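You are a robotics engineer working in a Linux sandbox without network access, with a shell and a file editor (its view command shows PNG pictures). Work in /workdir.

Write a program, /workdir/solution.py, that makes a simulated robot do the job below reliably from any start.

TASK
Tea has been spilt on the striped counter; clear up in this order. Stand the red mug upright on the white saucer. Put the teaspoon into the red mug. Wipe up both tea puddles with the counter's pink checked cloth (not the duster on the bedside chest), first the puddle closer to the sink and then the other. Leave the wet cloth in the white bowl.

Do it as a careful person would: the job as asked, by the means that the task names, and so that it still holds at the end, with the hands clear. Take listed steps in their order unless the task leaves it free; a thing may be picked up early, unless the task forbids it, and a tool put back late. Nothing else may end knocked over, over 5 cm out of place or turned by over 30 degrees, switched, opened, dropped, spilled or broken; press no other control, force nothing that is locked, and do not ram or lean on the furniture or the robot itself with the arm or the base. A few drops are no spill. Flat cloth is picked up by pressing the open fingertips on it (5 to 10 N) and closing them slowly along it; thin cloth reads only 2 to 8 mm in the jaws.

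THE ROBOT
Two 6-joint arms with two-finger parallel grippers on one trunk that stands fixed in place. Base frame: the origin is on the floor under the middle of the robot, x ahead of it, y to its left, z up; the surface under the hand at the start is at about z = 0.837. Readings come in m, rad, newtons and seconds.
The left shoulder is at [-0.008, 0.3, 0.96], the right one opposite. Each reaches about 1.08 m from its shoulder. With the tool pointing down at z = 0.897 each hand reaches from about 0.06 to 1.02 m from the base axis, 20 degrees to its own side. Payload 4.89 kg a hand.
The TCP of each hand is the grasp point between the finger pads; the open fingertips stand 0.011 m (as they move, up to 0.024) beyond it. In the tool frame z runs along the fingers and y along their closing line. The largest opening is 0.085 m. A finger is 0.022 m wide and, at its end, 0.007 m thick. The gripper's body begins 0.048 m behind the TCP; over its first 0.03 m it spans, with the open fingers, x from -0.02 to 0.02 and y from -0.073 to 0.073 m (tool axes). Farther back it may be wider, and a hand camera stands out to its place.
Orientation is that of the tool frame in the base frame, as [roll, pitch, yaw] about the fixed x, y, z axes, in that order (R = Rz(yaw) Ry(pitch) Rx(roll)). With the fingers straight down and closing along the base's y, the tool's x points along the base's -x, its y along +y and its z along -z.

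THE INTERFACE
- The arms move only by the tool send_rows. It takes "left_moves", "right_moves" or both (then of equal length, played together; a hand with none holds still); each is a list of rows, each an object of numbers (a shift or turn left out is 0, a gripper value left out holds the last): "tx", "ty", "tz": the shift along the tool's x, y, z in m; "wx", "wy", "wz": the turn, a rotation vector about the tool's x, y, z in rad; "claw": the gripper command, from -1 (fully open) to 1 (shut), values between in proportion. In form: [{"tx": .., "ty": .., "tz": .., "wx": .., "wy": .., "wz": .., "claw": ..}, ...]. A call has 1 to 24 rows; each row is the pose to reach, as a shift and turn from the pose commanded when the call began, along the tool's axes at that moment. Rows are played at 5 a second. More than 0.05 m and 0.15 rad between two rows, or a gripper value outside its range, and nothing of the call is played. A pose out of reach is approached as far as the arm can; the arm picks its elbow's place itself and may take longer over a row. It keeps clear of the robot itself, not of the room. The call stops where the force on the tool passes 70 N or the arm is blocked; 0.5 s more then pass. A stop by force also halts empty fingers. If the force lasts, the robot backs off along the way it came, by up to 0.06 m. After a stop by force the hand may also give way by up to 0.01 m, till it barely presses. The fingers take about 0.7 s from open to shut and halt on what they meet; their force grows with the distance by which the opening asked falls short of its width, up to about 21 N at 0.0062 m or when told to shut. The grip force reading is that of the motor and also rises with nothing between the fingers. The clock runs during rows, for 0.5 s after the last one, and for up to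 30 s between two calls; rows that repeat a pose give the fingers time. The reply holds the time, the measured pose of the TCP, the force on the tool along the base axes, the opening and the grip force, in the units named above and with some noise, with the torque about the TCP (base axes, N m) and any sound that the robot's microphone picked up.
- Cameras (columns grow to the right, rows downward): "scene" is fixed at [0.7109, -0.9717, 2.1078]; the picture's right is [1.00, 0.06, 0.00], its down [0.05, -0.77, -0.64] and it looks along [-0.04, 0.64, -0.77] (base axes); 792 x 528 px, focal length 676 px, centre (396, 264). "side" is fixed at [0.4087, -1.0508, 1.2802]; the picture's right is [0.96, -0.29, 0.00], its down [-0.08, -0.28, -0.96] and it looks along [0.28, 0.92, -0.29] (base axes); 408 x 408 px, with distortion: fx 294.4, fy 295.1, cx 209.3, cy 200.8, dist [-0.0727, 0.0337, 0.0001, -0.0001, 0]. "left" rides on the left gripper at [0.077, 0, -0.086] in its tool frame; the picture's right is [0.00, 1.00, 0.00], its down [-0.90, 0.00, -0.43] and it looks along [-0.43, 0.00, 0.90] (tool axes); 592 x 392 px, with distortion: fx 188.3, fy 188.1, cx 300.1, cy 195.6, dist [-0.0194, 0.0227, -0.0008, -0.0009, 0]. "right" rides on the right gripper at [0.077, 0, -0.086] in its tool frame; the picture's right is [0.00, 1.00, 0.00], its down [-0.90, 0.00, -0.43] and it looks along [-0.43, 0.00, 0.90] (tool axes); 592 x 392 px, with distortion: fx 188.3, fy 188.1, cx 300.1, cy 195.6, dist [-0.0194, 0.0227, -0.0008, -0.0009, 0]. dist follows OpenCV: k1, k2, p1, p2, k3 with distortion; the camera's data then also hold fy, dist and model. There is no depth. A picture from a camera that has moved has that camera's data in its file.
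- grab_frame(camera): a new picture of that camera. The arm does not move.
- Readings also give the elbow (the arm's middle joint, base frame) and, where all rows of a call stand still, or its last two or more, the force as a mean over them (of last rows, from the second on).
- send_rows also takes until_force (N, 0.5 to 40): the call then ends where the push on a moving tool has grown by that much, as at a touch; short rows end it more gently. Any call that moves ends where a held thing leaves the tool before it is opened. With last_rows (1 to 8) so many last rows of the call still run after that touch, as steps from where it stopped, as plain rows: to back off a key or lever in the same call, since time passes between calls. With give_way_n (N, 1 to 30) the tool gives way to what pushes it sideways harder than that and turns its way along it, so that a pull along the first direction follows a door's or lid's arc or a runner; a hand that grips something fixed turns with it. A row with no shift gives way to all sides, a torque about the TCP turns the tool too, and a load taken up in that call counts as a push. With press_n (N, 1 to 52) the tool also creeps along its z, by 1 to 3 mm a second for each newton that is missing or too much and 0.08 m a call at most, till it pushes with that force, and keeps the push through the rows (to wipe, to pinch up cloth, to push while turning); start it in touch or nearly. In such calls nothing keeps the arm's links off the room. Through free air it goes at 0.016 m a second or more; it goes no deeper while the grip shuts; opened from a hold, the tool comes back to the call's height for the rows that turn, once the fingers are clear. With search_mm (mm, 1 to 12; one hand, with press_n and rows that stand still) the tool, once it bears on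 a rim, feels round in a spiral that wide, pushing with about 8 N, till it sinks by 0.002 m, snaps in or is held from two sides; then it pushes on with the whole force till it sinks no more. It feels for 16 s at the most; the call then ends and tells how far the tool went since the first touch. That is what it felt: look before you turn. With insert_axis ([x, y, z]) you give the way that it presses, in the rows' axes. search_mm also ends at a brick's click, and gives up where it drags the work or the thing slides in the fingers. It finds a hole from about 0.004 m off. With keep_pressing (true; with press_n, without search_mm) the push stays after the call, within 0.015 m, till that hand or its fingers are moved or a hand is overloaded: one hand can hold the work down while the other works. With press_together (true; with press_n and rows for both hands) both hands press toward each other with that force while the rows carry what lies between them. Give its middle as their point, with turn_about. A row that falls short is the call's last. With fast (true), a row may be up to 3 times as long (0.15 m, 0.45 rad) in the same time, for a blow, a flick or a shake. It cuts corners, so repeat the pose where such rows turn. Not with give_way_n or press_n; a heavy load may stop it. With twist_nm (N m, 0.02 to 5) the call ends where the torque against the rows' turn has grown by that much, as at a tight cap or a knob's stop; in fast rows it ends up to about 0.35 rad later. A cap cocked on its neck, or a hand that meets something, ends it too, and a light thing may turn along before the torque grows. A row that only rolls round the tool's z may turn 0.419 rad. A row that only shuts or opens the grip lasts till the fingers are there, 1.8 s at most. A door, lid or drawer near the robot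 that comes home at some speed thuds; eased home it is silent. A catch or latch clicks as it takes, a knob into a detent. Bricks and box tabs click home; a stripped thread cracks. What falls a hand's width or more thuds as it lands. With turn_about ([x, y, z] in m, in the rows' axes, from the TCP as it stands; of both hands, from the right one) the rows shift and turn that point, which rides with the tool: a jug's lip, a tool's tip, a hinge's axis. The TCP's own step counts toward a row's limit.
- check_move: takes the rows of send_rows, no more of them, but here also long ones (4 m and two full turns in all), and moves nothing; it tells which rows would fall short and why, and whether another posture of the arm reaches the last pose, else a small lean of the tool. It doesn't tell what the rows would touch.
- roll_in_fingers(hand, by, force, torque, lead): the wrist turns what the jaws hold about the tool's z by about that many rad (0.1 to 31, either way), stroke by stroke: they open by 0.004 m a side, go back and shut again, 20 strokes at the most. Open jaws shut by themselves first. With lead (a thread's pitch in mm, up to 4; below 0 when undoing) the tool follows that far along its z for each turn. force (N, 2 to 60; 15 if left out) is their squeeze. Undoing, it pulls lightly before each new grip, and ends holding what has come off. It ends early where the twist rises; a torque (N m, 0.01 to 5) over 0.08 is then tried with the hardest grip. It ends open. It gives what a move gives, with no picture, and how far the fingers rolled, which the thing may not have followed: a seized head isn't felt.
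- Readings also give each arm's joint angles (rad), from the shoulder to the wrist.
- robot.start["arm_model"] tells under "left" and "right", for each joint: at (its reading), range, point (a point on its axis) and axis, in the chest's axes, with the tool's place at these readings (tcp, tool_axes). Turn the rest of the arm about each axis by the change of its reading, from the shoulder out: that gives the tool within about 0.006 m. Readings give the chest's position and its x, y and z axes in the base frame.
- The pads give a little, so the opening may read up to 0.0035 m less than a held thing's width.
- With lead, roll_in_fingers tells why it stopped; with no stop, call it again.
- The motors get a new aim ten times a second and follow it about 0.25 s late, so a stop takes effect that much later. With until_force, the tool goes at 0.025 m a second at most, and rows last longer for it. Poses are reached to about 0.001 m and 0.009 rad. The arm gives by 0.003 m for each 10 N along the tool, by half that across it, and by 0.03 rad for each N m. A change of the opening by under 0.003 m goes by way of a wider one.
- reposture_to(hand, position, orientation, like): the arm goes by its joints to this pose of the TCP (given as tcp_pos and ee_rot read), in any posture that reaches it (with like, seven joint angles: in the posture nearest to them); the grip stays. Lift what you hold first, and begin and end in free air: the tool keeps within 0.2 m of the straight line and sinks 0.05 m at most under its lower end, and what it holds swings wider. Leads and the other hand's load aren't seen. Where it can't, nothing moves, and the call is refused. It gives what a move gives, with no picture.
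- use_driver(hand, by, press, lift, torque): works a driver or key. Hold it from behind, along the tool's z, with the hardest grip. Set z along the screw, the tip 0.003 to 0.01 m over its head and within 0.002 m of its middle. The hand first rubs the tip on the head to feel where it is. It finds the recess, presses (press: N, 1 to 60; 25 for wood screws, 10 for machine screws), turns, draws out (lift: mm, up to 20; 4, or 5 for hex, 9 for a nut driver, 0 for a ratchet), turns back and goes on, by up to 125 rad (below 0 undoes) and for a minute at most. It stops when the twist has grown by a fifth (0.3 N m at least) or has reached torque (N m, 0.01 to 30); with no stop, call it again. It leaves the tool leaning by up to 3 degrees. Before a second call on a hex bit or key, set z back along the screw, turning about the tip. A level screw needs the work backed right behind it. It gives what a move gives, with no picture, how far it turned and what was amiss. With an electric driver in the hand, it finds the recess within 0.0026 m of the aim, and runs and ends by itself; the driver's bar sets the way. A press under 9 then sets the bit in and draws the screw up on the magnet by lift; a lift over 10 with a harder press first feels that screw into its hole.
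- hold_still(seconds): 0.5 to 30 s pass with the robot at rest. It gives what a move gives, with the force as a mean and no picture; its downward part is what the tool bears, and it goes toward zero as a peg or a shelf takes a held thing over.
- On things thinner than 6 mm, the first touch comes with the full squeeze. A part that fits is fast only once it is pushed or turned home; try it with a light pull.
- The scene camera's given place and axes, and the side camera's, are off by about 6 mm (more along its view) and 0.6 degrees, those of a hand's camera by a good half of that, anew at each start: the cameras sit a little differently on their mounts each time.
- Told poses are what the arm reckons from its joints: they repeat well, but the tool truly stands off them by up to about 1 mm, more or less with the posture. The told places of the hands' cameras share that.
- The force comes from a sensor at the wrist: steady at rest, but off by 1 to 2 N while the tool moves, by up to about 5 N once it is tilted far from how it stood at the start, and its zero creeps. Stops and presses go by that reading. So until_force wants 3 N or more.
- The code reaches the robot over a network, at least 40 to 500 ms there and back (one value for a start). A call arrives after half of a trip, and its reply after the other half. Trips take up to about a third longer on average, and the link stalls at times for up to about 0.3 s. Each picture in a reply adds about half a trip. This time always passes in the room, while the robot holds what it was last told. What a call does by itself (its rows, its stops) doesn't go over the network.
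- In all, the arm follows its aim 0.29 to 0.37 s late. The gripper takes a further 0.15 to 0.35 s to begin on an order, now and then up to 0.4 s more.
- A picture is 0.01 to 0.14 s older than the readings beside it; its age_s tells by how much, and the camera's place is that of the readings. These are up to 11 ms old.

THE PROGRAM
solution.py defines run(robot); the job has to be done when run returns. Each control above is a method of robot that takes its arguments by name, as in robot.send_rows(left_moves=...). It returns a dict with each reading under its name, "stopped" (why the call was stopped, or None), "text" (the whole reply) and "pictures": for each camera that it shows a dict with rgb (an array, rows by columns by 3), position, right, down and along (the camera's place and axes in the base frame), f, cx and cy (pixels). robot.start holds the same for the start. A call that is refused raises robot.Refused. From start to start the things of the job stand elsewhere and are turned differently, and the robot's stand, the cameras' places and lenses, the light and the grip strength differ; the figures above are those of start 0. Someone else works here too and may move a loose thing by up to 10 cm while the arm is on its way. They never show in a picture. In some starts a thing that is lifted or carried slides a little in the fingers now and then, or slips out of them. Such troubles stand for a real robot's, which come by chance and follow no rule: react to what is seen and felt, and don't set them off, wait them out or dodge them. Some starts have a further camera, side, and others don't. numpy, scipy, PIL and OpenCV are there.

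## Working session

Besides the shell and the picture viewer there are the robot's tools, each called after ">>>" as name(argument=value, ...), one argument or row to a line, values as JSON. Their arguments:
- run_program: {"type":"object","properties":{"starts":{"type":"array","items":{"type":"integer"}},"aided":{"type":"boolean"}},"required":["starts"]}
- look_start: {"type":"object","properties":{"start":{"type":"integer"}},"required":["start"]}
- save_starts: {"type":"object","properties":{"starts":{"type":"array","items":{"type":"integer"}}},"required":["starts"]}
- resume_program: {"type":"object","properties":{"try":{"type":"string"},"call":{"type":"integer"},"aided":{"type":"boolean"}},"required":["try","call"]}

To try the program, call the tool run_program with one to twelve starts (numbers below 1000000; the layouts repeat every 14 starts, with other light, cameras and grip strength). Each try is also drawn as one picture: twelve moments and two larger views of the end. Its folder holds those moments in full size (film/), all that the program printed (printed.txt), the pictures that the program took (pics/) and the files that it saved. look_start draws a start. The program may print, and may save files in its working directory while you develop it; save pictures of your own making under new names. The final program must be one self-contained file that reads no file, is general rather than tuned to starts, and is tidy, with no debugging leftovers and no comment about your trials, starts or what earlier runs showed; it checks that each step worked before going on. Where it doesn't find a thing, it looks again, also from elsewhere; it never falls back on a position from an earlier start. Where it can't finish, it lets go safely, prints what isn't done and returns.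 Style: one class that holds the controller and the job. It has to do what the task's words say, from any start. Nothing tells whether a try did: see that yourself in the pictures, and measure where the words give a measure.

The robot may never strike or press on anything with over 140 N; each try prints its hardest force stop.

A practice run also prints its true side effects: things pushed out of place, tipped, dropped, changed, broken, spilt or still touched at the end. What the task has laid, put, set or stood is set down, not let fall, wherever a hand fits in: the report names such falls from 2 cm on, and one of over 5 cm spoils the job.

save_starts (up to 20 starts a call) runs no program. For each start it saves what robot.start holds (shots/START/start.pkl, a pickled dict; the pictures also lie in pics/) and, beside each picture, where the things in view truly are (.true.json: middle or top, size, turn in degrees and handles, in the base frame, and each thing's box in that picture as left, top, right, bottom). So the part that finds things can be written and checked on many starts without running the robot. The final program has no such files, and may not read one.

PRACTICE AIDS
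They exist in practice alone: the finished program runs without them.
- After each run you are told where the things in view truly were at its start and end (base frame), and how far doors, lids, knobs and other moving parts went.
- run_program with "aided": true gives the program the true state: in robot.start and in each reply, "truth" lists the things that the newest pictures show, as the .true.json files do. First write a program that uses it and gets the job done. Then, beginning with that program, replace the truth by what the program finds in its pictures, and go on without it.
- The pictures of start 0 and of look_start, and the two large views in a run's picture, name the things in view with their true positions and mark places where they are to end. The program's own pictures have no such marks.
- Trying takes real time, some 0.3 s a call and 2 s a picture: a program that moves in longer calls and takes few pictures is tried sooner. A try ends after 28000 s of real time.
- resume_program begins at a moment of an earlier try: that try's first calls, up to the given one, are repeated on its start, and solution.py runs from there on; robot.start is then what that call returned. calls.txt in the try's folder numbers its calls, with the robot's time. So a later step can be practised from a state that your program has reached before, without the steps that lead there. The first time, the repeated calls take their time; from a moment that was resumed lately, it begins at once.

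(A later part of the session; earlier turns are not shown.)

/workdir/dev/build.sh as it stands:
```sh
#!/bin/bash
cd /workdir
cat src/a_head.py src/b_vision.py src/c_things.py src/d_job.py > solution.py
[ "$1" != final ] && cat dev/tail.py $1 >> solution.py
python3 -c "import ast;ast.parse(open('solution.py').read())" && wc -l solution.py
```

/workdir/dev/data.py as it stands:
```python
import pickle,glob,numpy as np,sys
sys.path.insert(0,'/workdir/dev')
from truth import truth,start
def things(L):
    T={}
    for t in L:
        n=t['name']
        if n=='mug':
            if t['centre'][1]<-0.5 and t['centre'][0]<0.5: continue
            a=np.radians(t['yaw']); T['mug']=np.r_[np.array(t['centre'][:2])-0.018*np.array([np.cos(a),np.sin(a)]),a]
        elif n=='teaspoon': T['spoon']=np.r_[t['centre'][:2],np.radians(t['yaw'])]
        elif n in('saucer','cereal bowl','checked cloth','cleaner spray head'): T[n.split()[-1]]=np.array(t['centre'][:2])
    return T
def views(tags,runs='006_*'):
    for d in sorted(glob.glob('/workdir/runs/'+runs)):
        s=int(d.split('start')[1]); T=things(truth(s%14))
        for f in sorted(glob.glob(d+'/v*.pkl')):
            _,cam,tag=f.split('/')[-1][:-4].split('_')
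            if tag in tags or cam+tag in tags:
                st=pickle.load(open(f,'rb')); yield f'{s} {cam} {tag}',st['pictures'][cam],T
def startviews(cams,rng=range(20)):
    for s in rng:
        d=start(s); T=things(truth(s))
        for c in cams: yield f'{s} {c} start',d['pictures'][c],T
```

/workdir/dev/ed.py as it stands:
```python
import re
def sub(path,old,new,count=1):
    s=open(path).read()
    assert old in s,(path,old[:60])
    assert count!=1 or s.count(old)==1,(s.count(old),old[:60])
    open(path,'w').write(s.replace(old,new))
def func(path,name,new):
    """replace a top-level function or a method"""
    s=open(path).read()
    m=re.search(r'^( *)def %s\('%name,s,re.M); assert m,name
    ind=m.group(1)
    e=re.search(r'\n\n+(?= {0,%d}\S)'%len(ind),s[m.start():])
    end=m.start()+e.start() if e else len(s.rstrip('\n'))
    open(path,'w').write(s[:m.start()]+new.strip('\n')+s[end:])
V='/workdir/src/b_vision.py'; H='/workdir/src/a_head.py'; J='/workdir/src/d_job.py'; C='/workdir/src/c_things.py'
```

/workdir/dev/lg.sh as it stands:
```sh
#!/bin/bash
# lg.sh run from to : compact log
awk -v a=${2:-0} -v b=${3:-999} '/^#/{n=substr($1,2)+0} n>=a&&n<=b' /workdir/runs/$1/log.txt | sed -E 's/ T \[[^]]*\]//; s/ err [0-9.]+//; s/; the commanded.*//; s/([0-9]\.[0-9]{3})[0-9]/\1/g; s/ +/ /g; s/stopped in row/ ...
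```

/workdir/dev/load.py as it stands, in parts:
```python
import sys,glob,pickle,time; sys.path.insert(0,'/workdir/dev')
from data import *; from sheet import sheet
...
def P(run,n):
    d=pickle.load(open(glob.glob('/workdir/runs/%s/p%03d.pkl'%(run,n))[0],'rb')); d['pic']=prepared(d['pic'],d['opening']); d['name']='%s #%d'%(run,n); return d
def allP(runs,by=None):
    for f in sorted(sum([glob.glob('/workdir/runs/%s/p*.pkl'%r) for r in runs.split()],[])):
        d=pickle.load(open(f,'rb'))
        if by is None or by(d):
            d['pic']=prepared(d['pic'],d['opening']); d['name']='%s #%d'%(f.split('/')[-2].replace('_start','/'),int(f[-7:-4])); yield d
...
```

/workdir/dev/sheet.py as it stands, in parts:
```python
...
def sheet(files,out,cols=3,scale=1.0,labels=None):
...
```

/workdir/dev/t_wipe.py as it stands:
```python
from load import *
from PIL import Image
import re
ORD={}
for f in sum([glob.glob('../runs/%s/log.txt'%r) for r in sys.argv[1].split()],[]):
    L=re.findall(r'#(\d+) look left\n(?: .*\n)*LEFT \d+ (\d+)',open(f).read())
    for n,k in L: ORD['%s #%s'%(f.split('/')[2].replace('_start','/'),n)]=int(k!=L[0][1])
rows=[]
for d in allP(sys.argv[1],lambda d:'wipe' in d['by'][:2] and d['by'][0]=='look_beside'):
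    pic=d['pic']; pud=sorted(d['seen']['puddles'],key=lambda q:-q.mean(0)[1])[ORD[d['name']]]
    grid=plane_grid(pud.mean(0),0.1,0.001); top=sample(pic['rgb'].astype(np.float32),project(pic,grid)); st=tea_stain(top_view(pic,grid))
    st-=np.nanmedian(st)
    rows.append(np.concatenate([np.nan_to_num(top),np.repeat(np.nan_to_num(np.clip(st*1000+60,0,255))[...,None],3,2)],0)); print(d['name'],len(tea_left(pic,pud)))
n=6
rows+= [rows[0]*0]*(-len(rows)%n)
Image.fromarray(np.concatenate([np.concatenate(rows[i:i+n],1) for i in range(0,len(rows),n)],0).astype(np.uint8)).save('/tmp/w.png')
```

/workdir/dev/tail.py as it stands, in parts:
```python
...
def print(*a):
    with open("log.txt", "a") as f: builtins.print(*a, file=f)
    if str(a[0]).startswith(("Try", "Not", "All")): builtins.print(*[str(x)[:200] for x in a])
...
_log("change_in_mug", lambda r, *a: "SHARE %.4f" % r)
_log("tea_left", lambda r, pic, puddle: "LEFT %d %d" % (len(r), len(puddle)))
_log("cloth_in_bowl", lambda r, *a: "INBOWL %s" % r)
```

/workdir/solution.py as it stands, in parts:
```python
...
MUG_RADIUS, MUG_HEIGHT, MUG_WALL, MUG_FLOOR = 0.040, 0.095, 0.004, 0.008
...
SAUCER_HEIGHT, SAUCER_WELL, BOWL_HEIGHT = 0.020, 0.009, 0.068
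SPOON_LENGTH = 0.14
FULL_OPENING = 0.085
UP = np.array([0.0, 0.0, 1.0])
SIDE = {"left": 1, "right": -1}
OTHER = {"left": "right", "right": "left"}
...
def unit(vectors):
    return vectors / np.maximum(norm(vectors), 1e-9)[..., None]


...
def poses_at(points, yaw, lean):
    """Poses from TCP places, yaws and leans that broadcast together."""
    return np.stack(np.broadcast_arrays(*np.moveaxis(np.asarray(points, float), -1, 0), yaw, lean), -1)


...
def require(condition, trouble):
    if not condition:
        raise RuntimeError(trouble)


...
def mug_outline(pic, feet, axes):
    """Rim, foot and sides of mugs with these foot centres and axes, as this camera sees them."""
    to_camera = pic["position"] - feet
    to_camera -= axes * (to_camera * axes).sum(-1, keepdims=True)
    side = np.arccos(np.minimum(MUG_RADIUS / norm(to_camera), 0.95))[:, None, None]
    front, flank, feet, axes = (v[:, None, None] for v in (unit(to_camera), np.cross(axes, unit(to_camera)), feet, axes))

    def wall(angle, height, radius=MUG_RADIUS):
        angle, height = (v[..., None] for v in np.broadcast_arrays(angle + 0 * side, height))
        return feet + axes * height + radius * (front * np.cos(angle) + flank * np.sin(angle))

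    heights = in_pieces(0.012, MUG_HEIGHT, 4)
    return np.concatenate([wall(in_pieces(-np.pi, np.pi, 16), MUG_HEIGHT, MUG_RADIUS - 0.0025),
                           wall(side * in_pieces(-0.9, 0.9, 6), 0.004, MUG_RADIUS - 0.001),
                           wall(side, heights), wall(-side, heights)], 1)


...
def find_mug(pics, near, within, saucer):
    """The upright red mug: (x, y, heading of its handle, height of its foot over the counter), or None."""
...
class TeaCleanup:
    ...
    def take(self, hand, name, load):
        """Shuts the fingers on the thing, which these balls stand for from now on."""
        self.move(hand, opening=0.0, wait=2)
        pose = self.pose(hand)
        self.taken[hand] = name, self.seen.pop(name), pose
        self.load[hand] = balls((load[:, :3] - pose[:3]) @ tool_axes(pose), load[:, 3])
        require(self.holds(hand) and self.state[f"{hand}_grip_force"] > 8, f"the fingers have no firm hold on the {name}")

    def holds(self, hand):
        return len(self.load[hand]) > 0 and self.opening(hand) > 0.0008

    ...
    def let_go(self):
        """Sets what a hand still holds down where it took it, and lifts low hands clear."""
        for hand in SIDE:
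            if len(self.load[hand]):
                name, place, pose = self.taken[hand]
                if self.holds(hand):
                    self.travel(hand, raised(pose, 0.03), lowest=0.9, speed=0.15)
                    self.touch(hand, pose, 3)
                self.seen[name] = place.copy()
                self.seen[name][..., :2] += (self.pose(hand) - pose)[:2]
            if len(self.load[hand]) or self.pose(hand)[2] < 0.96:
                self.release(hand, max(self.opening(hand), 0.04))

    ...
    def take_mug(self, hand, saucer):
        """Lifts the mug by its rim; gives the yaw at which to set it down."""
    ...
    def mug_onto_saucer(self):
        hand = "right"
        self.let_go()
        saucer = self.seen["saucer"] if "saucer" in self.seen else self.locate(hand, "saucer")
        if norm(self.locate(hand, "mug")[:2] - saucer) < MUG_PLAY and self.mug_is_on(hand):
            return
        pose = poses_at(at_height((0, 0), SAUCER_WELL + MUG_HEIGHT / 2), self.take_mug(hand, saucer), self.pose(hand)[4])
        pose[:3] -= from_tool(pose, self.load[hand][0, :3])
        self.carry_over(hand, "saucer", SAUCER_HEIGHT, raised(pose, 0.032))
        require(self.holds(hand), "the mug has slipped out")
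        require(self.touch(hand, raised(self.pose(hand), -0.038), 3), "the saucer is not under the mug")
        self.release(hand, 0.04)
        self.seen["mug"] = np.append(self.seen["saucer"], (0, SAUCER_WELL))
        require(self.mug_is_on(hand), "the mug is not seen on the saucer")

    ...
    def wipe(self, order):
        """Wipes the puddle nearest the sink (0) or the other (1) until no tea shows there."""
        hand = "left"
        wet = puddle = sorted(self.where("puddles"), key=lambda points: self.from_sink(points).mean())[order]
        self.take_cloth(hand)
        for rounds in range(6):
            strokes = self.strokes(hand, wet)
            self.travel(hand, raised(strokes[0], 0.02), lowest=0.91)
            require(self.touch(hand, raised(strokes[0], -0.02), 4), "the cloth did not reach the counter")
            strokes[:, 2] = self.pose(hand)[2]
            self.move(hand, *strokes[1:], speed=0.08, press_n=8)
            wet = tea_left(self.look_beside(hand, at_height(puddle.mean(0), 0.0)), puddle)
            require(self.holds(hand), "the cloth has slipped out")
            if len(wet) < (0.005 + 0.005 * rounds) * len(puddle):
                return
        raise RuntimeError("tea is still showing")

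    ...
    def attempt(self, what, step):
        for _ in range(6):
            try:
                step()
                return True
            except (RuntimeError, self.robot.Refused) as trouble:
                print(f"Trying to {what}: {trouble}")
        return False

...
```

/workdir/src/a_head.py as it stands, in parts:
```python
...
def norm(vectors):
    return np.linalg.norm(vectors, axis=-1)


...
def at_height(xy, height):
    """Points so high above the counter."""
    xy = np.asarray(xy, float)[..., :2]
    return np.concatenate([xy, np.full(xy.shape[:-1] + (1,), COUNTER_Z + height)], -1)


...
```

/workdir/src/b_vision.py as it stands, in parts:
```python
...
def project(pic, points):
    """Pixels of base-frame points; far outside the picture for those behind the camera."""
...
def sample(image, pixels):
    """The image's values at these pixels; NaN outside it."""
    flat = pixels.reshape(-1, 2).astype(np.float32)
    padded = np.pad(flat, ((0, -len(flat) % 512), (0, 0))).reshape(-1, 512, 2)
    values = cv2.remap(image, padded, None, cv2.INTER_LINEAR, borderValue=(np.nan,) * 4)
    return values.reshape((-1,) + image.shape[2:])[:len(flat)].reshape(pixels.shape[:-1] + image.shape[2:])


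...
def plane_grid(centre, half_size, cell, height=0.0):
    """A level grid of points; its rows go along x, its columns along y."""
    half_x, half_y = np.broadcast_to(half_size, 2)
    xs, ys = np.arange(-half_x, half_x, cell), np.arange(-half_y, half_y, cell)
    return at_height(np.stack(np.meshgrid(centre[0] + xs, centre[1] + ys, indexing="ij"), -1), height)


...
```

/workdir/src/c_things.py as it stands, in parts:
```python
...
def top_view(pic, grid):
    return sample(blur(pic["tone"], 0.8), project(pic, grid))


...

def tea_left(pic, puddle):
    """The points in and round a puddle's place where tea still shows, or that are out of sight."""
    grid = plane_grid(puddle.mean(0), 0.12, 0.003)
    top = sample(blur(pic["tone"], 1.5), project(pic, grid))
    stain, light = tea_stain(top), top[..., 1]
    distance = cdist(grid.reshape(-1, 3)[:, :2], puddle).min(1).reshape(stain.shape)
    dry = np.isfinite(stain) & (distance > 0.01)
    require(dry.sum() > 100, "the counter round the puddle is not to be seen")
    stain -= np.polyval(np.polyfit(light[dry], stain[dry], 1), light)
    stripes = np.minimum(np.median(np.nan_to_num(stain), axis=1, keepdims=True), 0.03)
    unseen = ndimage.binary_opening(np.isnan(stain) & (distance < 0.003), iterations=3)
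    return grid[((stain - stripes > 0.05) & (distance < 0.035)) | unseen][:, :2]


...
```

View /workdir/runs/016_start105/film.png

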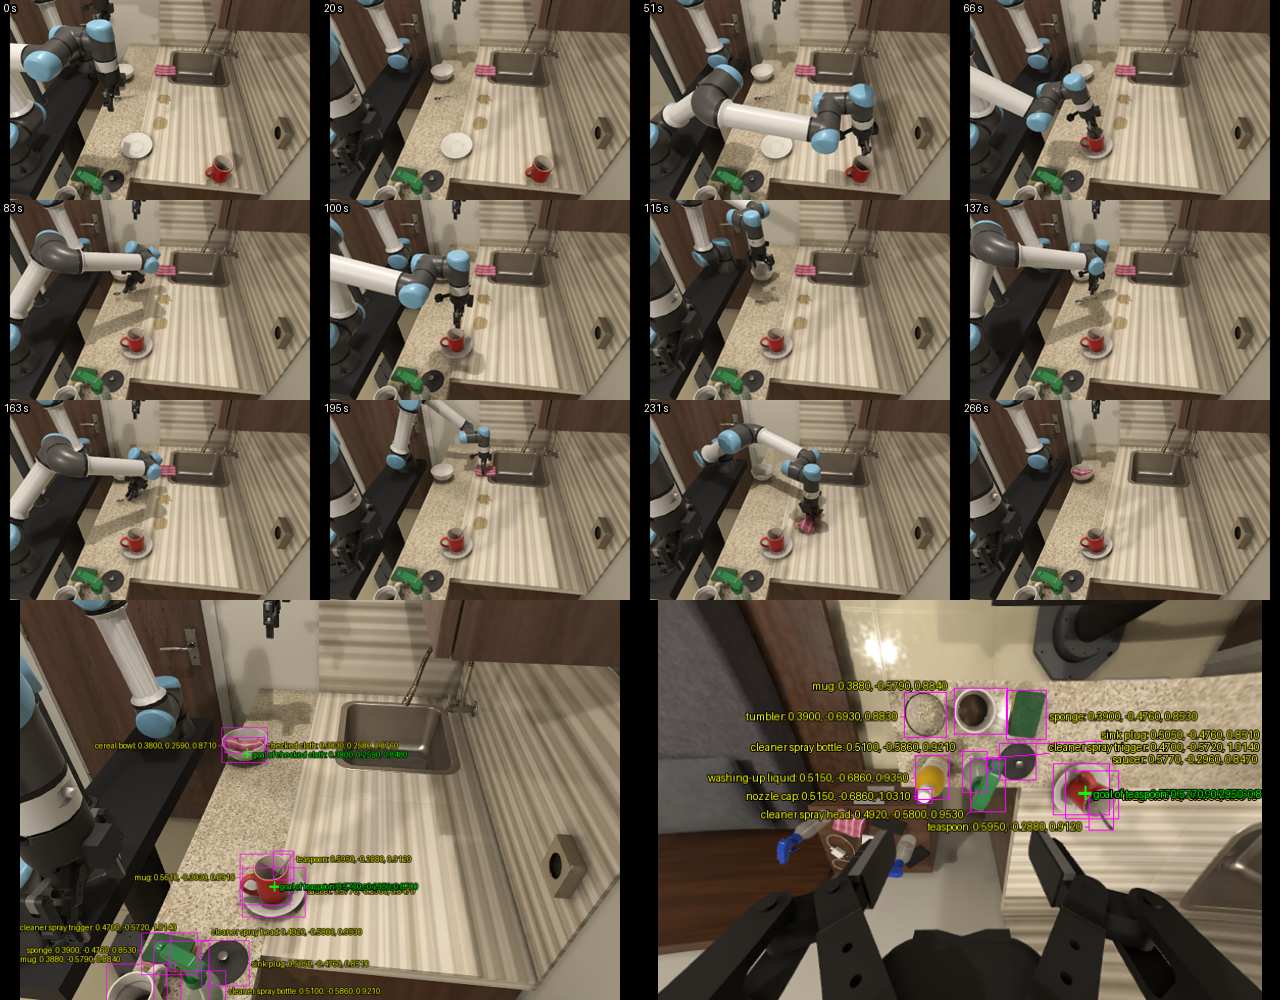

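View /tmp/w.png

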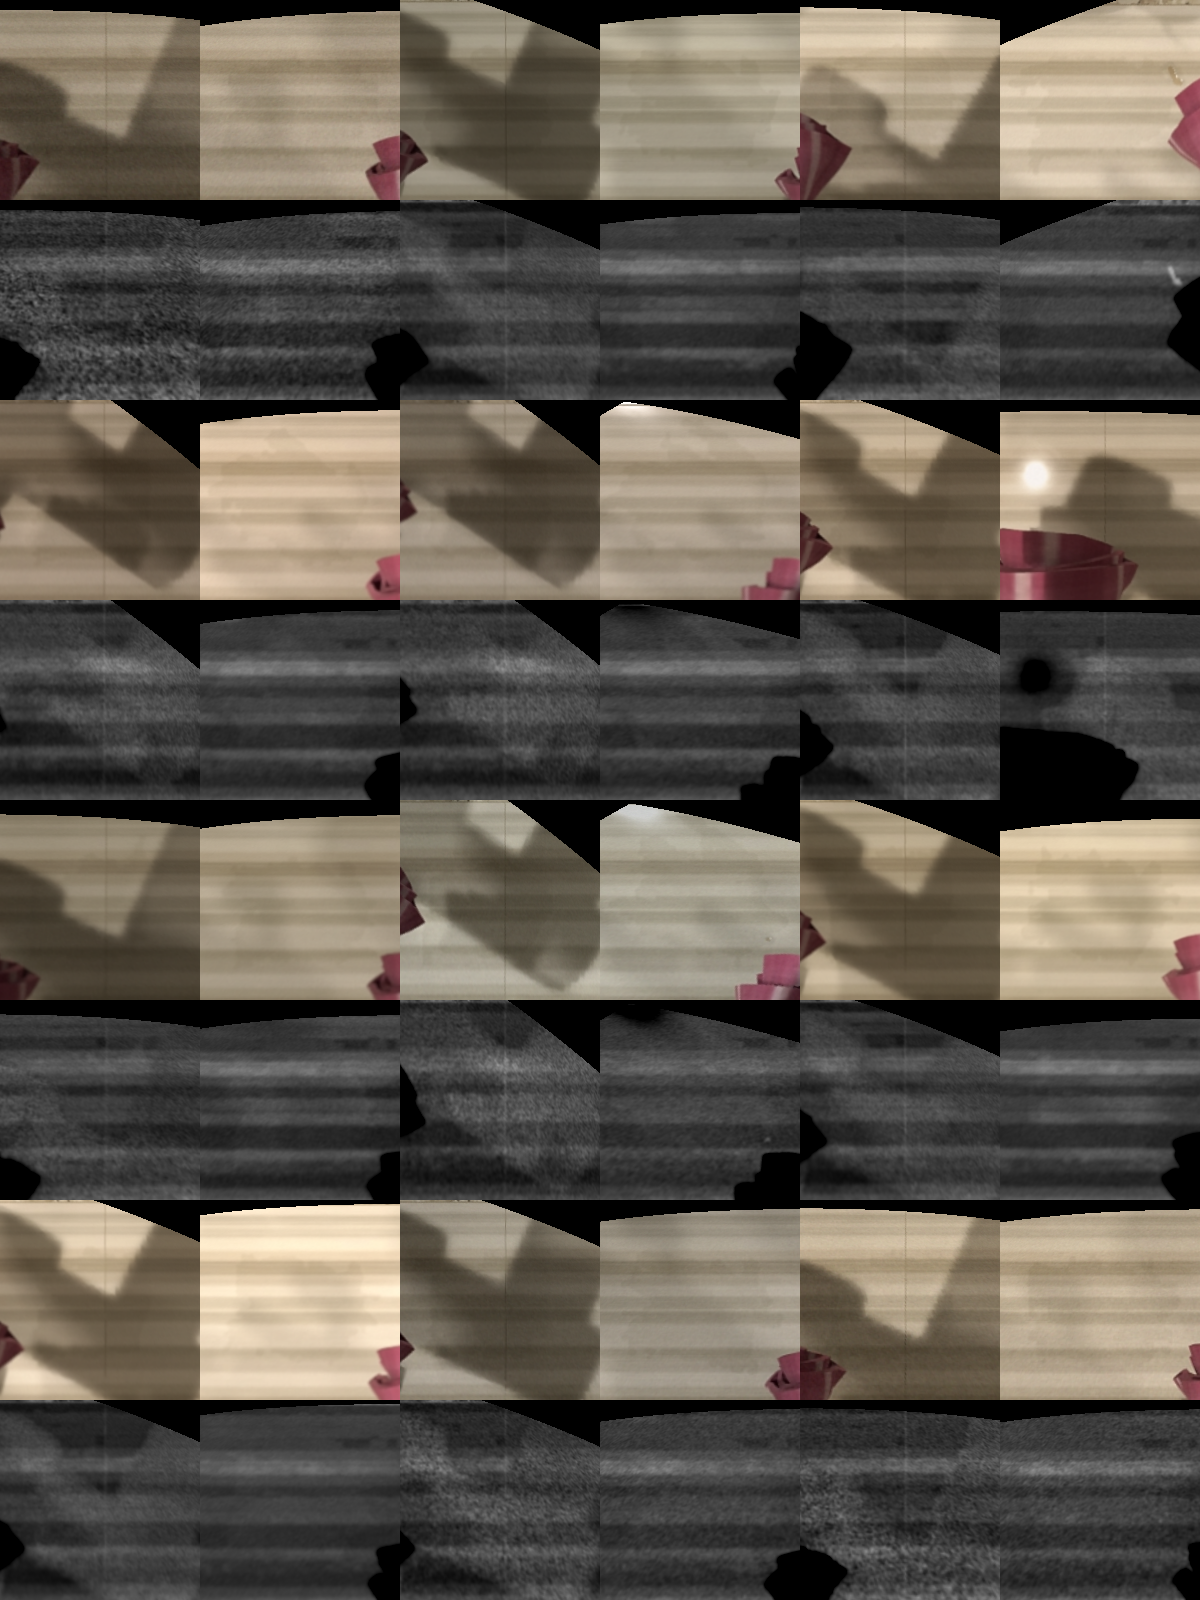

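```bash
cd /workdir; for s in 103 111; do W=130 dev/lg.sh 016_start$s 25 64 | grep -v "survey\|look "; echo; done; W=150 dev/lg.sh 016_start109 26 50 | grep -v "survey\|look "; echo;  W=150 dev/lg.sh 016_start100 46 54 | grep -v "survey\|look "
cd dev; cat > t_q.py <<'E'
from load import *
from PIL import Image
L=[a.split(':') for a in sys.argv[1:]]
L=[(r,int(n)) for r,ns in L for n in ns.split(',')]
sheet([np.asarray(P(r,n)['pic']['rgb'],np.uint8) for r,n in L],'/tmp/q.png',3,0.8,['%s %d'%x for x in L])
E
python3 t_q.py 016_start103:28,30,32 016_start111:28,30,32
```

```text
#25 51.4 r travel<view<locate [ 0.790 -0.208 1.040 -0.003 0.449 ] F [0.1, -0.1, 0.2] o 0.085 0.1 
 find mug [ 0.849 -0.208 -0.069 0. ] 
#27 54.4 r travel<take_mug<mug_onto_saucer [ 0.849 -0.246 0.986 -0.001 -0.004 ] F [0.2, -0.3, 0.6] o 0.04 0.1 
 find mug None 
#29 56.3 r find_under<take_mug<mug_onto_saucer [ 0.848 -0.246 1.036 -0.001 -0.004 ] F [-0.4, -0.1, -0.2] o 0.039 0.0 
 find mug None 
#31 58.2 r find_under<take_mug<mug_onto_saucer [ 0.848 -0.247 1.086 -0.001 -0.002 ] F [-0.2, -0.2, 0.0] o 0.039 0.1 
 find mug None 
Trying to stand the mug on the saucer: the mug is no longer under the hand
 find mug [ 0.785 -0.280 -0.558 0. ] 
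#55 97.2 r travel<view<locate [ 0.723 -0.281 1.041 0.002 0.452 ] F [0.4, 0.4, 0.8] o 0.085 0.0 
 find mug [ 0.784 -0.279 -0.069 0. ] 
#57 100.0 r travel<take_mug<mug_onto_saucer [ 0.784 -0.317 0.985 -0.005 -0. ] F [-0.7, -0.2, 0.0] o 0.040 0.0 
 find mug [ 0.783 -0.278 -0.209 0. ] 
#59 101.5 r take_mug<mug_onto_saucer [ 0.784 -0.317 0.966 0.003 -0. ] F [-0.3, -0.4, 0.2] o 0.040 0.0 
#60 103.9 r touch<take_mug<mug_onto_saucer [ 0.784 -0.317 0.926 0.003 -0. ] F [-0.4, -0.3, 1.0] o 0.040 0.0 {'until_force': 4} 
#61 105.3 r take<take_mug<mug_onto_saucer [ 0.784 -0.317 0.927 0.003 -0. ] F [0.0, 0.0, 3.1] o 0.006 38.6 
#62 106.9 r take_mug<mug_onto_saucer [ 0.784 -0.317 0.964 -0.005 -0.005 ] F [-0.1, -0.1, -2.8] o 0.006 38.6 
#63 110.1 r travel<carry_over<mug_onto_saucer [ 0.486 -0.344 0.967 0.003 -0. ] F [0.1, -0.1, -2.5] o 0.006 38.5 
 find saucer [ 0.485 -0.304] 

#25 51.8 r travel<view<locate [ 0.633 -0.268 1.042 -0.001 0.45 ] F [-1.1, -0.2, 0.6] o 0.085 0.0 
 find mug [ 0.695 -0.267 -1.815 0. ] 
#27 54.8 r travel<take_mug<mug_onto_saucer [ 0.695 -0.229 0.985 -0.001 0.004 ] F [0.0, 0.6, 0.4] o 0.039 0.1 
 find mug None 
#29 56.6 r find_under<take_mug<mug_onto_saucer [ 0.695 -0.228 1.036 -0.001 0.004 ] F [-0.7, 0.4, 0.2] o 0.039 0.2 
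 find mug None 
#31 58.5 r find_under<take_mug<mug_onto_saucer [ 0.696 -0.228 1.085 -0.001 0.004 ] F [0.0, -0.1, -0.2] o 0.039 0.1 
 find mug None 
Trying to stand the mug on the saucer: the mug is no longer under the hand
 find mug [ 0.611 -0.219 -1.885 0. ] 
#55 98.1 r travel<view<locate [ 0.552 -0.218 1.042 0.004 0.45 ] F [-0.8, 1.0, 1.2] o 0.085 0.0 
 find mug [ 0.612 -0.219 -1.885 0. ] 
#57 101.2 r travel<take_mug<mug_onto_saucer [ 0.612 -0.181 0.986 0.001 0.002 ] F [-0.2, 0.5, 0.5] o 0.040 0.1 
 find mug [ 0.611 -0.219 -1.885 0. ] 
#59 102.5 r take_mug<mug_onto_saucer [ 0.613 -0.181 0.965 0.001 0.002 ] F [-0.2, -0.3, 1.3] o 0.040 0.1 
#60 105.0 r touch<take_mug<mug_onto_saucer [ 0.612 -0.180 0.926 -0.006 -0.005 ] F [-0.7, 0.7, 0.6] o 0.040 0.1 {'until_force': 4} 
#61 106.9 r take<take_mug<mug_onto_saucer [ 0.612 -0.181 0.926 -0.007 -0.005 ] F [-1.4, 0.0, 1.6] o 0.005 35.0 
#62 108.6 r take_mug<mug_onto_saucer [ 0.612 -0.181 0.966 0.001 -0. ] F [0.2, -0.4, -3.0] o 0.005 35.0 
#63 110.9 r travel<carry_over<mug_onto_saucer [ 0.490 -0.198 0.967 0.001 0.002 ] F [-0.1, 0.4, -2.9] o 0.005 35.3 
 find saucer [ 0.490 -0.236 ] 

 find mug [ 0.820 -0.389 0. 0. ] 
#27 61.1 r travel<take_mug<mug_onto_saucer [ 0.820 -0.351 0.986 0.000 0.002 ] F [-0.3, -0.1, 0.4] o 0.04 0.1 
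 find mug [ 0.819 -0.39 -0.349 0. ] 
#29 63.1 r take_mug<mug_onto_saucer [ 0.819 -0.352 0.966 0.001 -0. ] F [-0.1, 0.0, 0.2] o 0.04 0.1 
#30 65.7 r touch<take_mug<mug_onto_saucer [ 0.82 -0.351 0.926 -0.000 -0. ] F [0.0, -0.2, 0.5] o 0.04 0.2 {'until_force': 4} 
#31 67.7 r take<take_mug<mug_onto_saucer [ 0.820 -0.351 0.925 -0.000 -0. ] F [-0.1, 0.0, 0.5] o 0.0 34.6 
Trying to stand the mug on the saucer: the fingers have no firm hold on the mug
#32 70.4 r release<let_go<mug_onto_saucer [ 0.820 -0.351 0.926 -0.000 0.004 ] F [0.0, -0.3, 0.6] o 0.04 0.1 
#33 72.2 r release<let_go<mug_onto_saucer [ 0.821 -0.351 0.995 -0.000 -0. ] F [-0.4, -0.2, -0.4] o 0.04 0.0 
#34 74.4 r travel<view<locate [ 0.757 -0.389 1.041 -0.000 0.45 ] F [-0.2, 1.1, 1.2] o 0.084 0.0 
 find mug [ 0.891 -0.343 0.139 0. ] 
#36 78.0 r travel<view<locate [ 0.858 -0.395 1.042 0.998 0.452 ] F [-1.0, -0.9, 0.4] o 0.084 0.0 
 find mug [ 0.890 -0.342 -0.279 0. ] 
#38 82.4 r travel<take_mug<mug_onto_saucer [ 0.890 -0.380 0.986 0.000 0.004 ] F [-0.1, -0.1, 0.3] o 0.039 0.2 
 find mug [ 0.89 -0.342 -0.279 0. ] 
#40 84.2 r take_mug<mug_onto_saucer [ 0.889 -0.380 0.966 0.000 -0. ] F [-0.4, 0.1, 0.4] o 0.039 0.1 
#41 87.0 r touch<take_mug<mug_onto_saucer [ 0.891 -0.380 0.925 0.000 -0. ] F [-0.5, 0.1, 0.5] o 0.039 0.0 {'until_force': 4} 
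#42 88.4 r take<take_mug<mug_onto_saucer [ 0.891 -0.380 0.926 0.001 -0.005 ] F [-0.7, 0.5, 1.5] o 0.006 42.0 
#43 90.2 r take_mug<mug_onto_saucer [ 0.890 -0.380 0.964 -0.000 -0. ] F [0.0, -0.2, -3.1] o 0.006 42.3 
#44 95.2 r travel<carry_over<mug_onto_saucer [ 0.395 -0.339 0.966 0.197 0.007 ] F [0.1, 0.1, -2.8] o 0.006 42.2 
 find saucer [ 0.387 -0.302] 
#46 97.4 r carry_over<mug_onto_saucer [ 0.394 -0.339 0.967 0.197 -0.005 ] F [0.0, -0.1, -2.9] o 0.006 42.1 
#47 100.1 r touch<mug_onto_saucer [ 0.394 -0.339 0.933 0.197 -0.004 ] F [0.3, 0.0, -2.7] o 0.006 41.7 {'until_force': 3} row 5 (right hand): touch
#48 102.7 r release<mug_onto_saucer [ 0.394 -0.339 0.933 0.197 -0.005 ] F [-0.1, -0.3, 0.1] o 0.04 0.1 
#49 104.5 r release<mug_onto_saucer [ 0.395 -0.339 1.004 0.195 -0.004 ] F [-0.2, -0.5, -0.2] o 0.04 0.0 
#50 108.0 r travel<view<mug_is_on [ 0.353 -0.250 1.040 -0.995 0.457 ] F [0.1, 0.9, 1.0] o 0.085 0.0 

#47 86.1 r rest<travel<take_spoon [ 0.451 -0.620 1.251 0.000 -0. ] F [0.7, -0.7, -0.4] o 0.084 0.1 
#48 90.2 l travel<take_spoon<spoon_into_mug [ 0.499 0.211 0.912 -1.986 -0.302 ] F [-0.3, 1.5, 0.7] o 0.035 0.0 
 find spoon [0.517 0.247 1.151] 
#50 92.1 l take_spoon<spoon_into_mug [ 0.512 0.237 0.877 -1.991 -0.695 ] F [-2.6, -0.1, 1.9] o 0.035 0.2 
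#51 93.7 l touch<take_spoon<spoon_into_mug [ 0.513 0.238 0.861 -1.990 -0.7 ] F [-2.1, 0.1, 3.1] o 0.035 0.4 {'until_force': 3} row 3 (left hand): touc
#52 94.6 l take_spoon<spoon_into_mug [ 0.512 0.238 0.864 -1.991 -0.698 ] F [-2.3, -0.3, 2.3] o 0.035 0.0 
#53 95.6 l take<take_spoon<spoon_into_mug [ 0.513 0.238 0.864 -1.989 -0.7 ] F [-1.3, -0.6, 1.6] o 0.006 36.7 
#54 96.9 l take_spoon<spoon_into_mug [ 0.512 0.238 0.898 -1.991 -0.705 ] F [-2.2, 0.5, 1.2] o 0.0 30.3 
Trying to put the spoon into the mug: the spoon did not come up with the fingers
```

View /tmp/q.png

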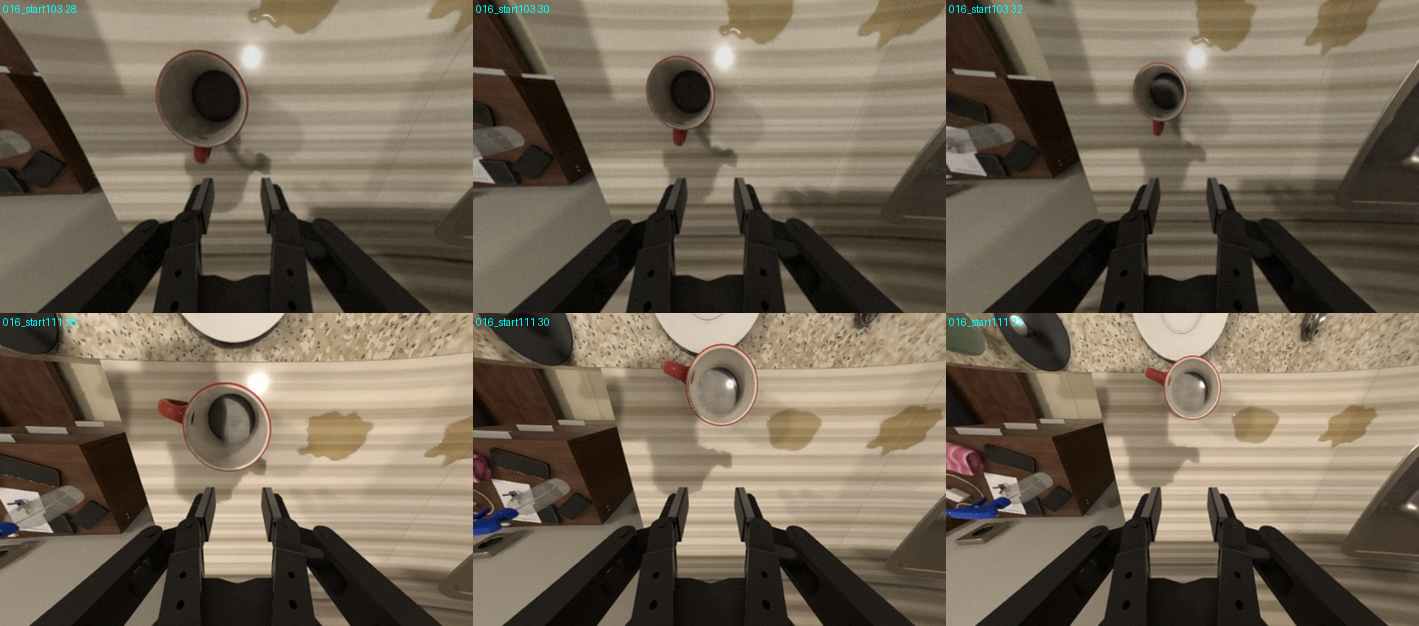

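```bash
cd /workdir && W=150 dev/lg.sh 016_start102 60 90; cd dev; cat > t_r.py <<'E'
from load import *
from PIL import Image
run=sys.argv[1]
D=list(allP(run)); pud=D[-1]['seen']['puddles']; c=np.concatenate(pud).mean(0)
grid=plane_grid(c,(0.11,0.2),0.0008); ims=[];lab=[]
for d in D:
    top=sample(d['pic']['rgb'].astype(np.float32),project(d['pic'],grid)); t=top_view(d['pic'],grid)
    if np.isfinite(t).mean()>0.45 and norm(d['pic']['position']-at_height(c,0))<0.42:
        im=np.nan_to_num(top).astype(np.uint8)
        if not ims:
            for p in np.concatenate(pud): i,j=((p-grid[0,0,:2])/0.0008).astype(int); im[i,j]=0
        ims.append(im); lab.append(d['name']+' '+d['by'][0])
sheet(ims[:12],'/tmp/q.png',3,1,lab)
E
python3 t_r.py 016_start102
```

```text
#60 131.4 r rest<travel<view [ 0.448 -0.619 1.249 -0.003 -0.004 ] F [0.0, -0.2, -0.2] o 0.085 0.1 
#61 133.8 l travel<view<locate [0.605 0.312 1.031 0.003 0.047 ] F [-0.3, 0.5, 0.0] o 0.085 0.0 
#62 look left
 find cloth (array([0.609, 0.313]), 1847) 
#63 135.8 l travel<take_cloth<wipe [ 0.609 0.313 0.927 -0.005 -0. ] F [-0.2, -0.1, 0.4] o 0.085 0.0 
#64 look left
#65 140.6 l touch<take_cloth<wipe [ 0.611 0.312 0.855 0.003 -0.002 ] F [-0.1, 0.1, 2.2] o 0.085 1.1 {'until_force': 6} row 12 (left hand): touch
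#66 149.6 l take_cloth<wipe<<lambda> [0.610 0.312 0.868 0.005 0.007 ] F [-1.5, -0.8, 7.9] o 0.019 31.5 {'press_n': 8} 
#67 150.9 l take<take_cloth<wipe [0.610 0.312 0.868 0.005 0.007 ] F [-1.6, -0.9, 7.9] o 0.019 31.4 
#68 152.5 l take_cloth<wipe<<lambda> [0.61 0.312 0.909 0.005 0.005 ] F [-0.8, 0.1, -0.5] o 0.019 30.9 
#69 155.3 l travel<wipe<<lambda> [ 0.614 0.072 0.891 -0.001 -0.003 ] F [-0.4, 0.6, -0.4] o 0.019 30.8 
#70 157.5 l touch<wipe<<lambda> [ 0.615 0.073 0.869 -0.001 -0.003 ] F [-0.5, -0.1, 1.8] o 0.019 30.4 {'until_force': 4} row 4 (left hand): touch
#72 164.7 l wipe<<lambda> [ 0.631 -0.047 0.868 -0.000 0.003 ] F [-1.0, 3.4, 6.5] o 0.019 31.2 {'press_n': 8} 
#73 167.1 l travel<look_beside<wipe [ 0.701 -0.125 0.983 -0.000 -0.002 ] F [-1.1, 0.0, -1.1] o 0.019 31.4 
#74 look left
LEFT 0 570
#75 169.6 l travel<wipe<<lambda> [ 0.599 -0.120 0.892 0.197 -0. ] F [-0.1, -0.1, -0.3] o 0.018 30.0 
#76 171.8 l touch<wipe<<lambda> [ 0.599 -0.120 0.870 0.200 -0.002 ] F [-1.5, -0.5, 2.7] o 0.018 30.2 {'until_force': 4} row 5 (left hand): touch
#78 179.7 l wipe<<lambda> [ 0.641 -0.255 0.868 0.204 0.003 ] F [-0.8, 4.0, 8.7] o 0.018 30.1 {'press_n': 8} 
#79 182.9 l travel<look_beside<wipe [ 0.652 -0.017 0.981 0.293 0. ] F [-0.3, -0.7, -0.3] o 0.018 30.0 
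#80 look left
LEFT 2 633
#81 187.8 l travel<carry_over<cloth_into_bowl [ 0.347 0.319 0.964 0.296 -0.001 ] F [-0.3, -1.0, -0.4] o 0.018 30.0 
#82 look left
 find bowl None 
#83 190.8 l travel<look_beside<carry_over [ 0.460 0.203 1.055 0.296 -0.002 ] F [-1.0, -0.4, -0.5] o 0.018 30.1 
#84 look left
 find bowl [0.346 0.320] 
#85 193.7 l carry_over<cloth_into_bowl [ 0.347 0.320 0.964 0.298 -0. ] F [-0.1, -0.3, 0.0] o 0.018 29.8 
#86 197.8 l touch<cloth_into_bowl [ 0.347 0.321 0.885 0.293 -0.002 ] F [-0.3, -0.2, 1.1] o 0.018 29.8 {'until_force': 4} 
#87 200.3 l release<cloth_into_bowl [ 0.347 0.321 0.885 0.299 -0. ] F [-0.1, -0.2, 0.5] o 0.06 0.0 
#88 202.3 l release<cloth_into_bowl [0.346 0.321 0.975 0.299 0.001 ] F [0.1, -0.4, -1.0] o 0.06 0.1 
#89 204.2 l travel<view<cloth_into_bowl [ 0.398 0.329 1.053 0.195 -0.246 ] F [-1.2, 0.1, -0.4] o 0.085 0.1 
#90 look left
INBOWL True
```

View /tmp/q.png

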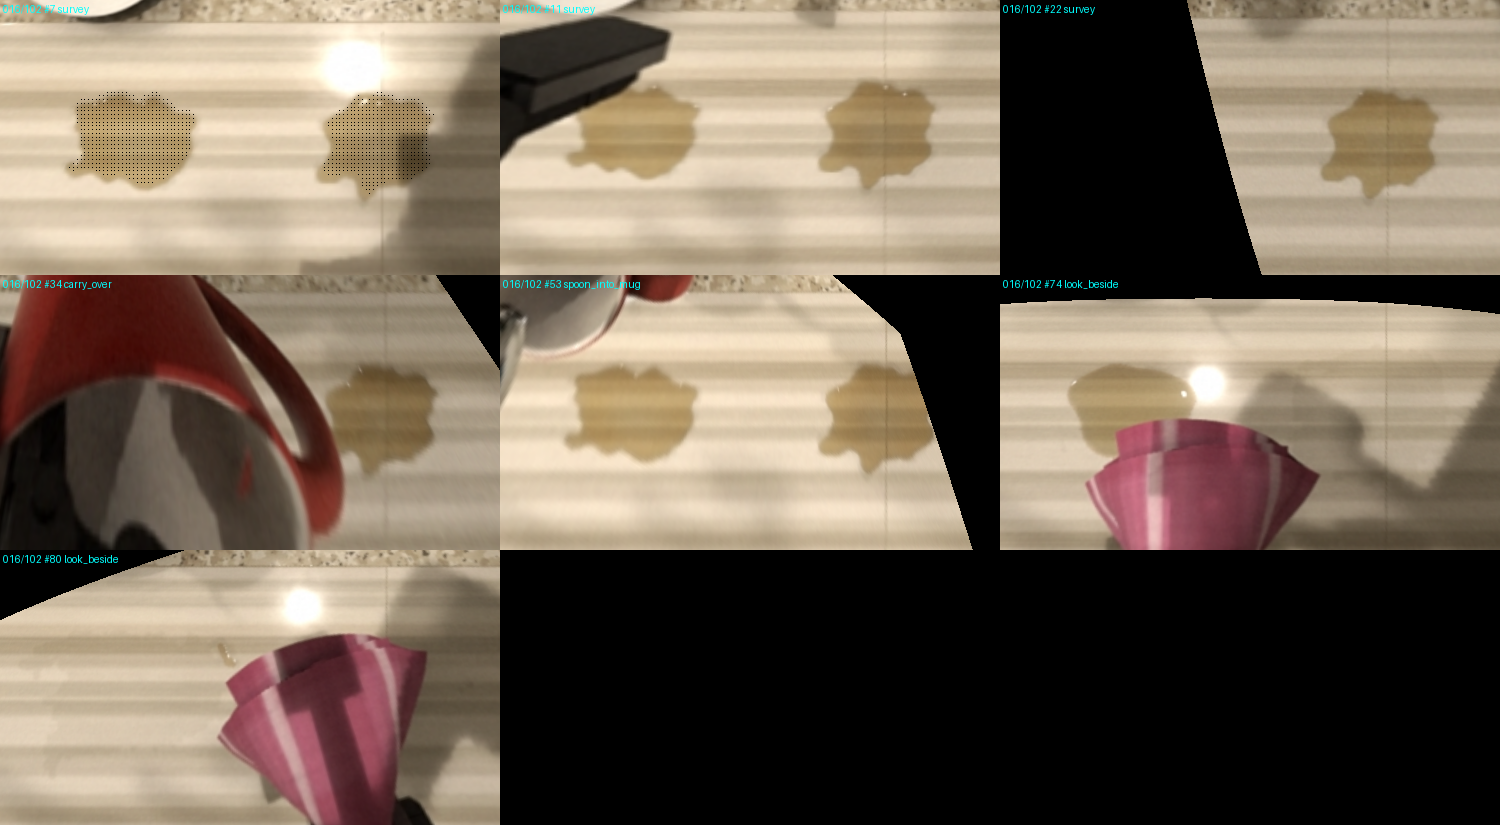

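```bash
cd /workdir && python3 - <<'E'
import sys; sys.path.insert(0,'/workdir/dev')
from ed import *
sub(C,'''def tea_left(pic, puddle):
    """The points in and round a puddle's place where tea still shows, or that are out of sight."""''','''def tea_left(pic, puddle, margin):
    """The points within this margin of a puddle's place where tea shows, and those of it that are out of sight."""''')
sub(C,"(distance < 0.035)","(distance < margin)")
sub('/workdir/dev/tail.py','lambda r, pic, puddle:','lambda r, pic, puddle, m:')
sub('/workdir/dev/t_wipe.py',"print(d['name'],len(tea_left(pic,pud)))","print(d['name'],[len(tea_left(pic,pud,m)) for m in (0.035,0.045,0.055,0.065)],end='; ')")
E
cd dev; python3 t_wipe.py '011* 014* 016*'
```

```text
011/13 #115 [0, 0, 0, 0]; 011/13 #121 [0, 0, 0, 0]; 011/14 #74 [0, 0, 0, 0]; 011/14 #80 [0, 0, 0, 2]; 011/15 #74 [0, 0, 0, 0]; 011/15 #80 [0, 0, 0, 0]; 011/16 #76 [0, 0, 0, 0]; 011/16 #82 [0, 0, 0, 0]; 011/17 #112 [0, 0, 0, 0]; 011/17 #118 [0, 0, 0, 0]; 011/19 #74 [0, 0, 0, 1]; 011/19 #80 [0, 0, 0, 0]; 011/24 #74 [0, 0, 0, 0]; 011/24 #80 [0, 0, 0, 0]; 011/4 #109 [0, 0, 0, 0]; 011/4 #115 [0, 0, 0, 0]; 011/7 #74 [0, 0, 0, 0]; 011/7 #80 [0, 0, 0, 0]; 011/8 #74 [0, 0, 0, 0]; 011/8 #80 [0, 0, 0, 0]; 011/9 #74 [0, 0, 0, 1]; 011/9 #80 [0, 0, 0, 0]; 011/9 #86 [0, 0, 0, 1]; 011/9 #92 [0, 0, 0, 1]; 011/9 #98 [0, 0, 0, 0]; 014/29 #52 [0, 0, 0, 0]; 014/29 #58 [0, 0, 0, 0]; 014/30 #54 [0, 0, 0, 0]; 014/30 #60 [0, 0, 0, 0]; 016/100 #91 [0, 0, 0, 0]; 016/100 #97 [0, 0, 0, 0]; 016/101 #75 [0, 0, 0, 0]; 016/101 #81 [0, 0, 0, 0]; 016/102 #74 [0, 0, 0, 0]; 016/102 #80 [2, 2, 2, 2]; 016/103 #106 [0, 0, 0, 2]; 016/103 #112 [0, 0, 0, 0]; 016/104 #74 [0, 0, 0, 1]; 016/104 #80 [0, 0, 0, 0]; 016/105 #140 [0, 0, 0, 0]; 016/105 #146 [0, 0, 0, 0]; 016/106 #76 [0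, 0, 0, 0]; 016/106 #82 [0, 0, 0, 0]; 016/107 #76 [0, 0, 0, 0]; 016/107 #82 [0, 0, 0, 0]; 016/108 #72 [0, 0, 0, 0]; 016/108 #78 [0, 0, 0, 0]; 016/109 #87 [0, 0, 0, 0]; 016/109 #93 [0, 0, 0, 0]; 016/110 #74 [0, 0, 0, 0]; 016/110 #80 [0, 0, 0, 0]; 016/111 #103 [0, 0, 0, 0]; 016/111 #109 [0, 0, 0, 0]; 
```

```bash
cd /workdir && python3 - <<'E'
import sys; sys.path.insert(0,'/workdir/dev')
from ed import *
sub(C,'''def tea_left(pic, puddle, margin):
    """The points within this margin of a puddle's place where tea shows, and those of it that are out of sight."""''','''def tea_left(pic, puddle):
    """The points in and round a puddle's place where tea still shows, or that are out of sight."""''')
sub(C,"(distance < margin)","(distance < 0.04)")
sub('/workdir/dev/tail.py','lambda r, pic, puddle, m:','lambda r, pic, puddle:')
sub('/workdir/dev/t_wipe.py',"[len(tea_left(pic,pud,m)) for m in (0.035,0.045,0.055,0.065)]","len(tea_left(pic,pud))")
sub(J,"if len(wet) < (0.005 + 0.005 * rounds) * len(puddle):","if len(wet) <= 0.007 * rounds * len(puddle):")
sub(J,'''                self.seen[name] = place.copy()
                self.seen[name][..., :2] += (self.pose(hand) - pose)[:2]
''','''                carried = (self.pose(hand) - pose)[:2]
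                self.seen[name] = place.copy()
                self.seen[name][..., :2] += unit(carried) * max(norm(carried) - OVERRUN, 0)
''')
sub(J,'''"""Sets what a hand still holds down where it took it, and lifts low hands clear."""''','''"""Sets held things down where they were taken, notes where lost ones fell, and lifts low hands clear."""''')
sub(H,'''FULL_OPENING = 0.085
''','''FULL_OPENING = 0.085
OVERRUN = 0.1  # how far a hand travels on after losing what it carries
''')
sub(J,'''        for _ in range(6):
            try:''','''        for _ in range(8):
            try:''')
sub(J,'''        require(self.holds(hand) and self.state[f"{hand}_grip_force"] > 8, f"the fingers have no firm hold on the {name}")
''','''        firm = self.holds(hand) and self.state[f"{hand}_grip_force"] > 8
        require(firm, f"the fingers have no firm hold on the {name}")
''')
sub(J,'''        pose = poses_at(at_height((0, 0), SAUCER_WELL + MUG_HEIGHT / 2), self.take_mug(hand, saucer), self.pose(hand)[4])
''','''        yaw = self.take_mug(hand, saucer)
        pose = poses_at(at_height((0, 0), SAUCER_WELL + MUG_HEIGHT / 2), yaw, self.pose(hand)[4])
''')
sub(V,'''    front, flank, feet, axes = (v[:, None, None] for v in (unit(to_camera), np.cross(axes, unit(to_camera)), feet, axes))
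''','''    front, feet, axes = (v[:, None, None] for v in (unit(to_camera), feet, axes))
    flank = np.cross(axes, front)
''')
E
dev/build.sh final; awk 'length>120{print FILENAME": "FNR": "length}' solution.py
grep -n "print(\|truth\|open(\|pickle" solution.py
python3 - <<'E'
import ast,re
s=open('/workdir/solution.py').read(); t=ast.parse(s)
names=[n.name for n in ast.walk(t) if isinstance(n,ast.FunctionDef)]+[x.id for n in t.body if isinstance(n,ast.Assign) for x in ast.walk(n.targets[0]) if isinstance(x,ast.Name)]
print('unused:',[n for n in names if len(re.findall(r'\b%s\b'%n,s))<2])
E
cd dev; python3 - <<'E'
from load import *
d=P('016_start103',26); print(find_mug([d['pic']],d['seen']['mug'][:2],0.14,d['seen']['saucer']))
E
```

```text
1085 solution.py
1067:                print(f"Trying to {what}: {trouble}")
1081:        print("Not done: " + "; ".join(what for what, _ in steps) if steps else "All done.")
unused: ['__init__']
[ 0.849 -0.209 -0.07   0.   ]
```

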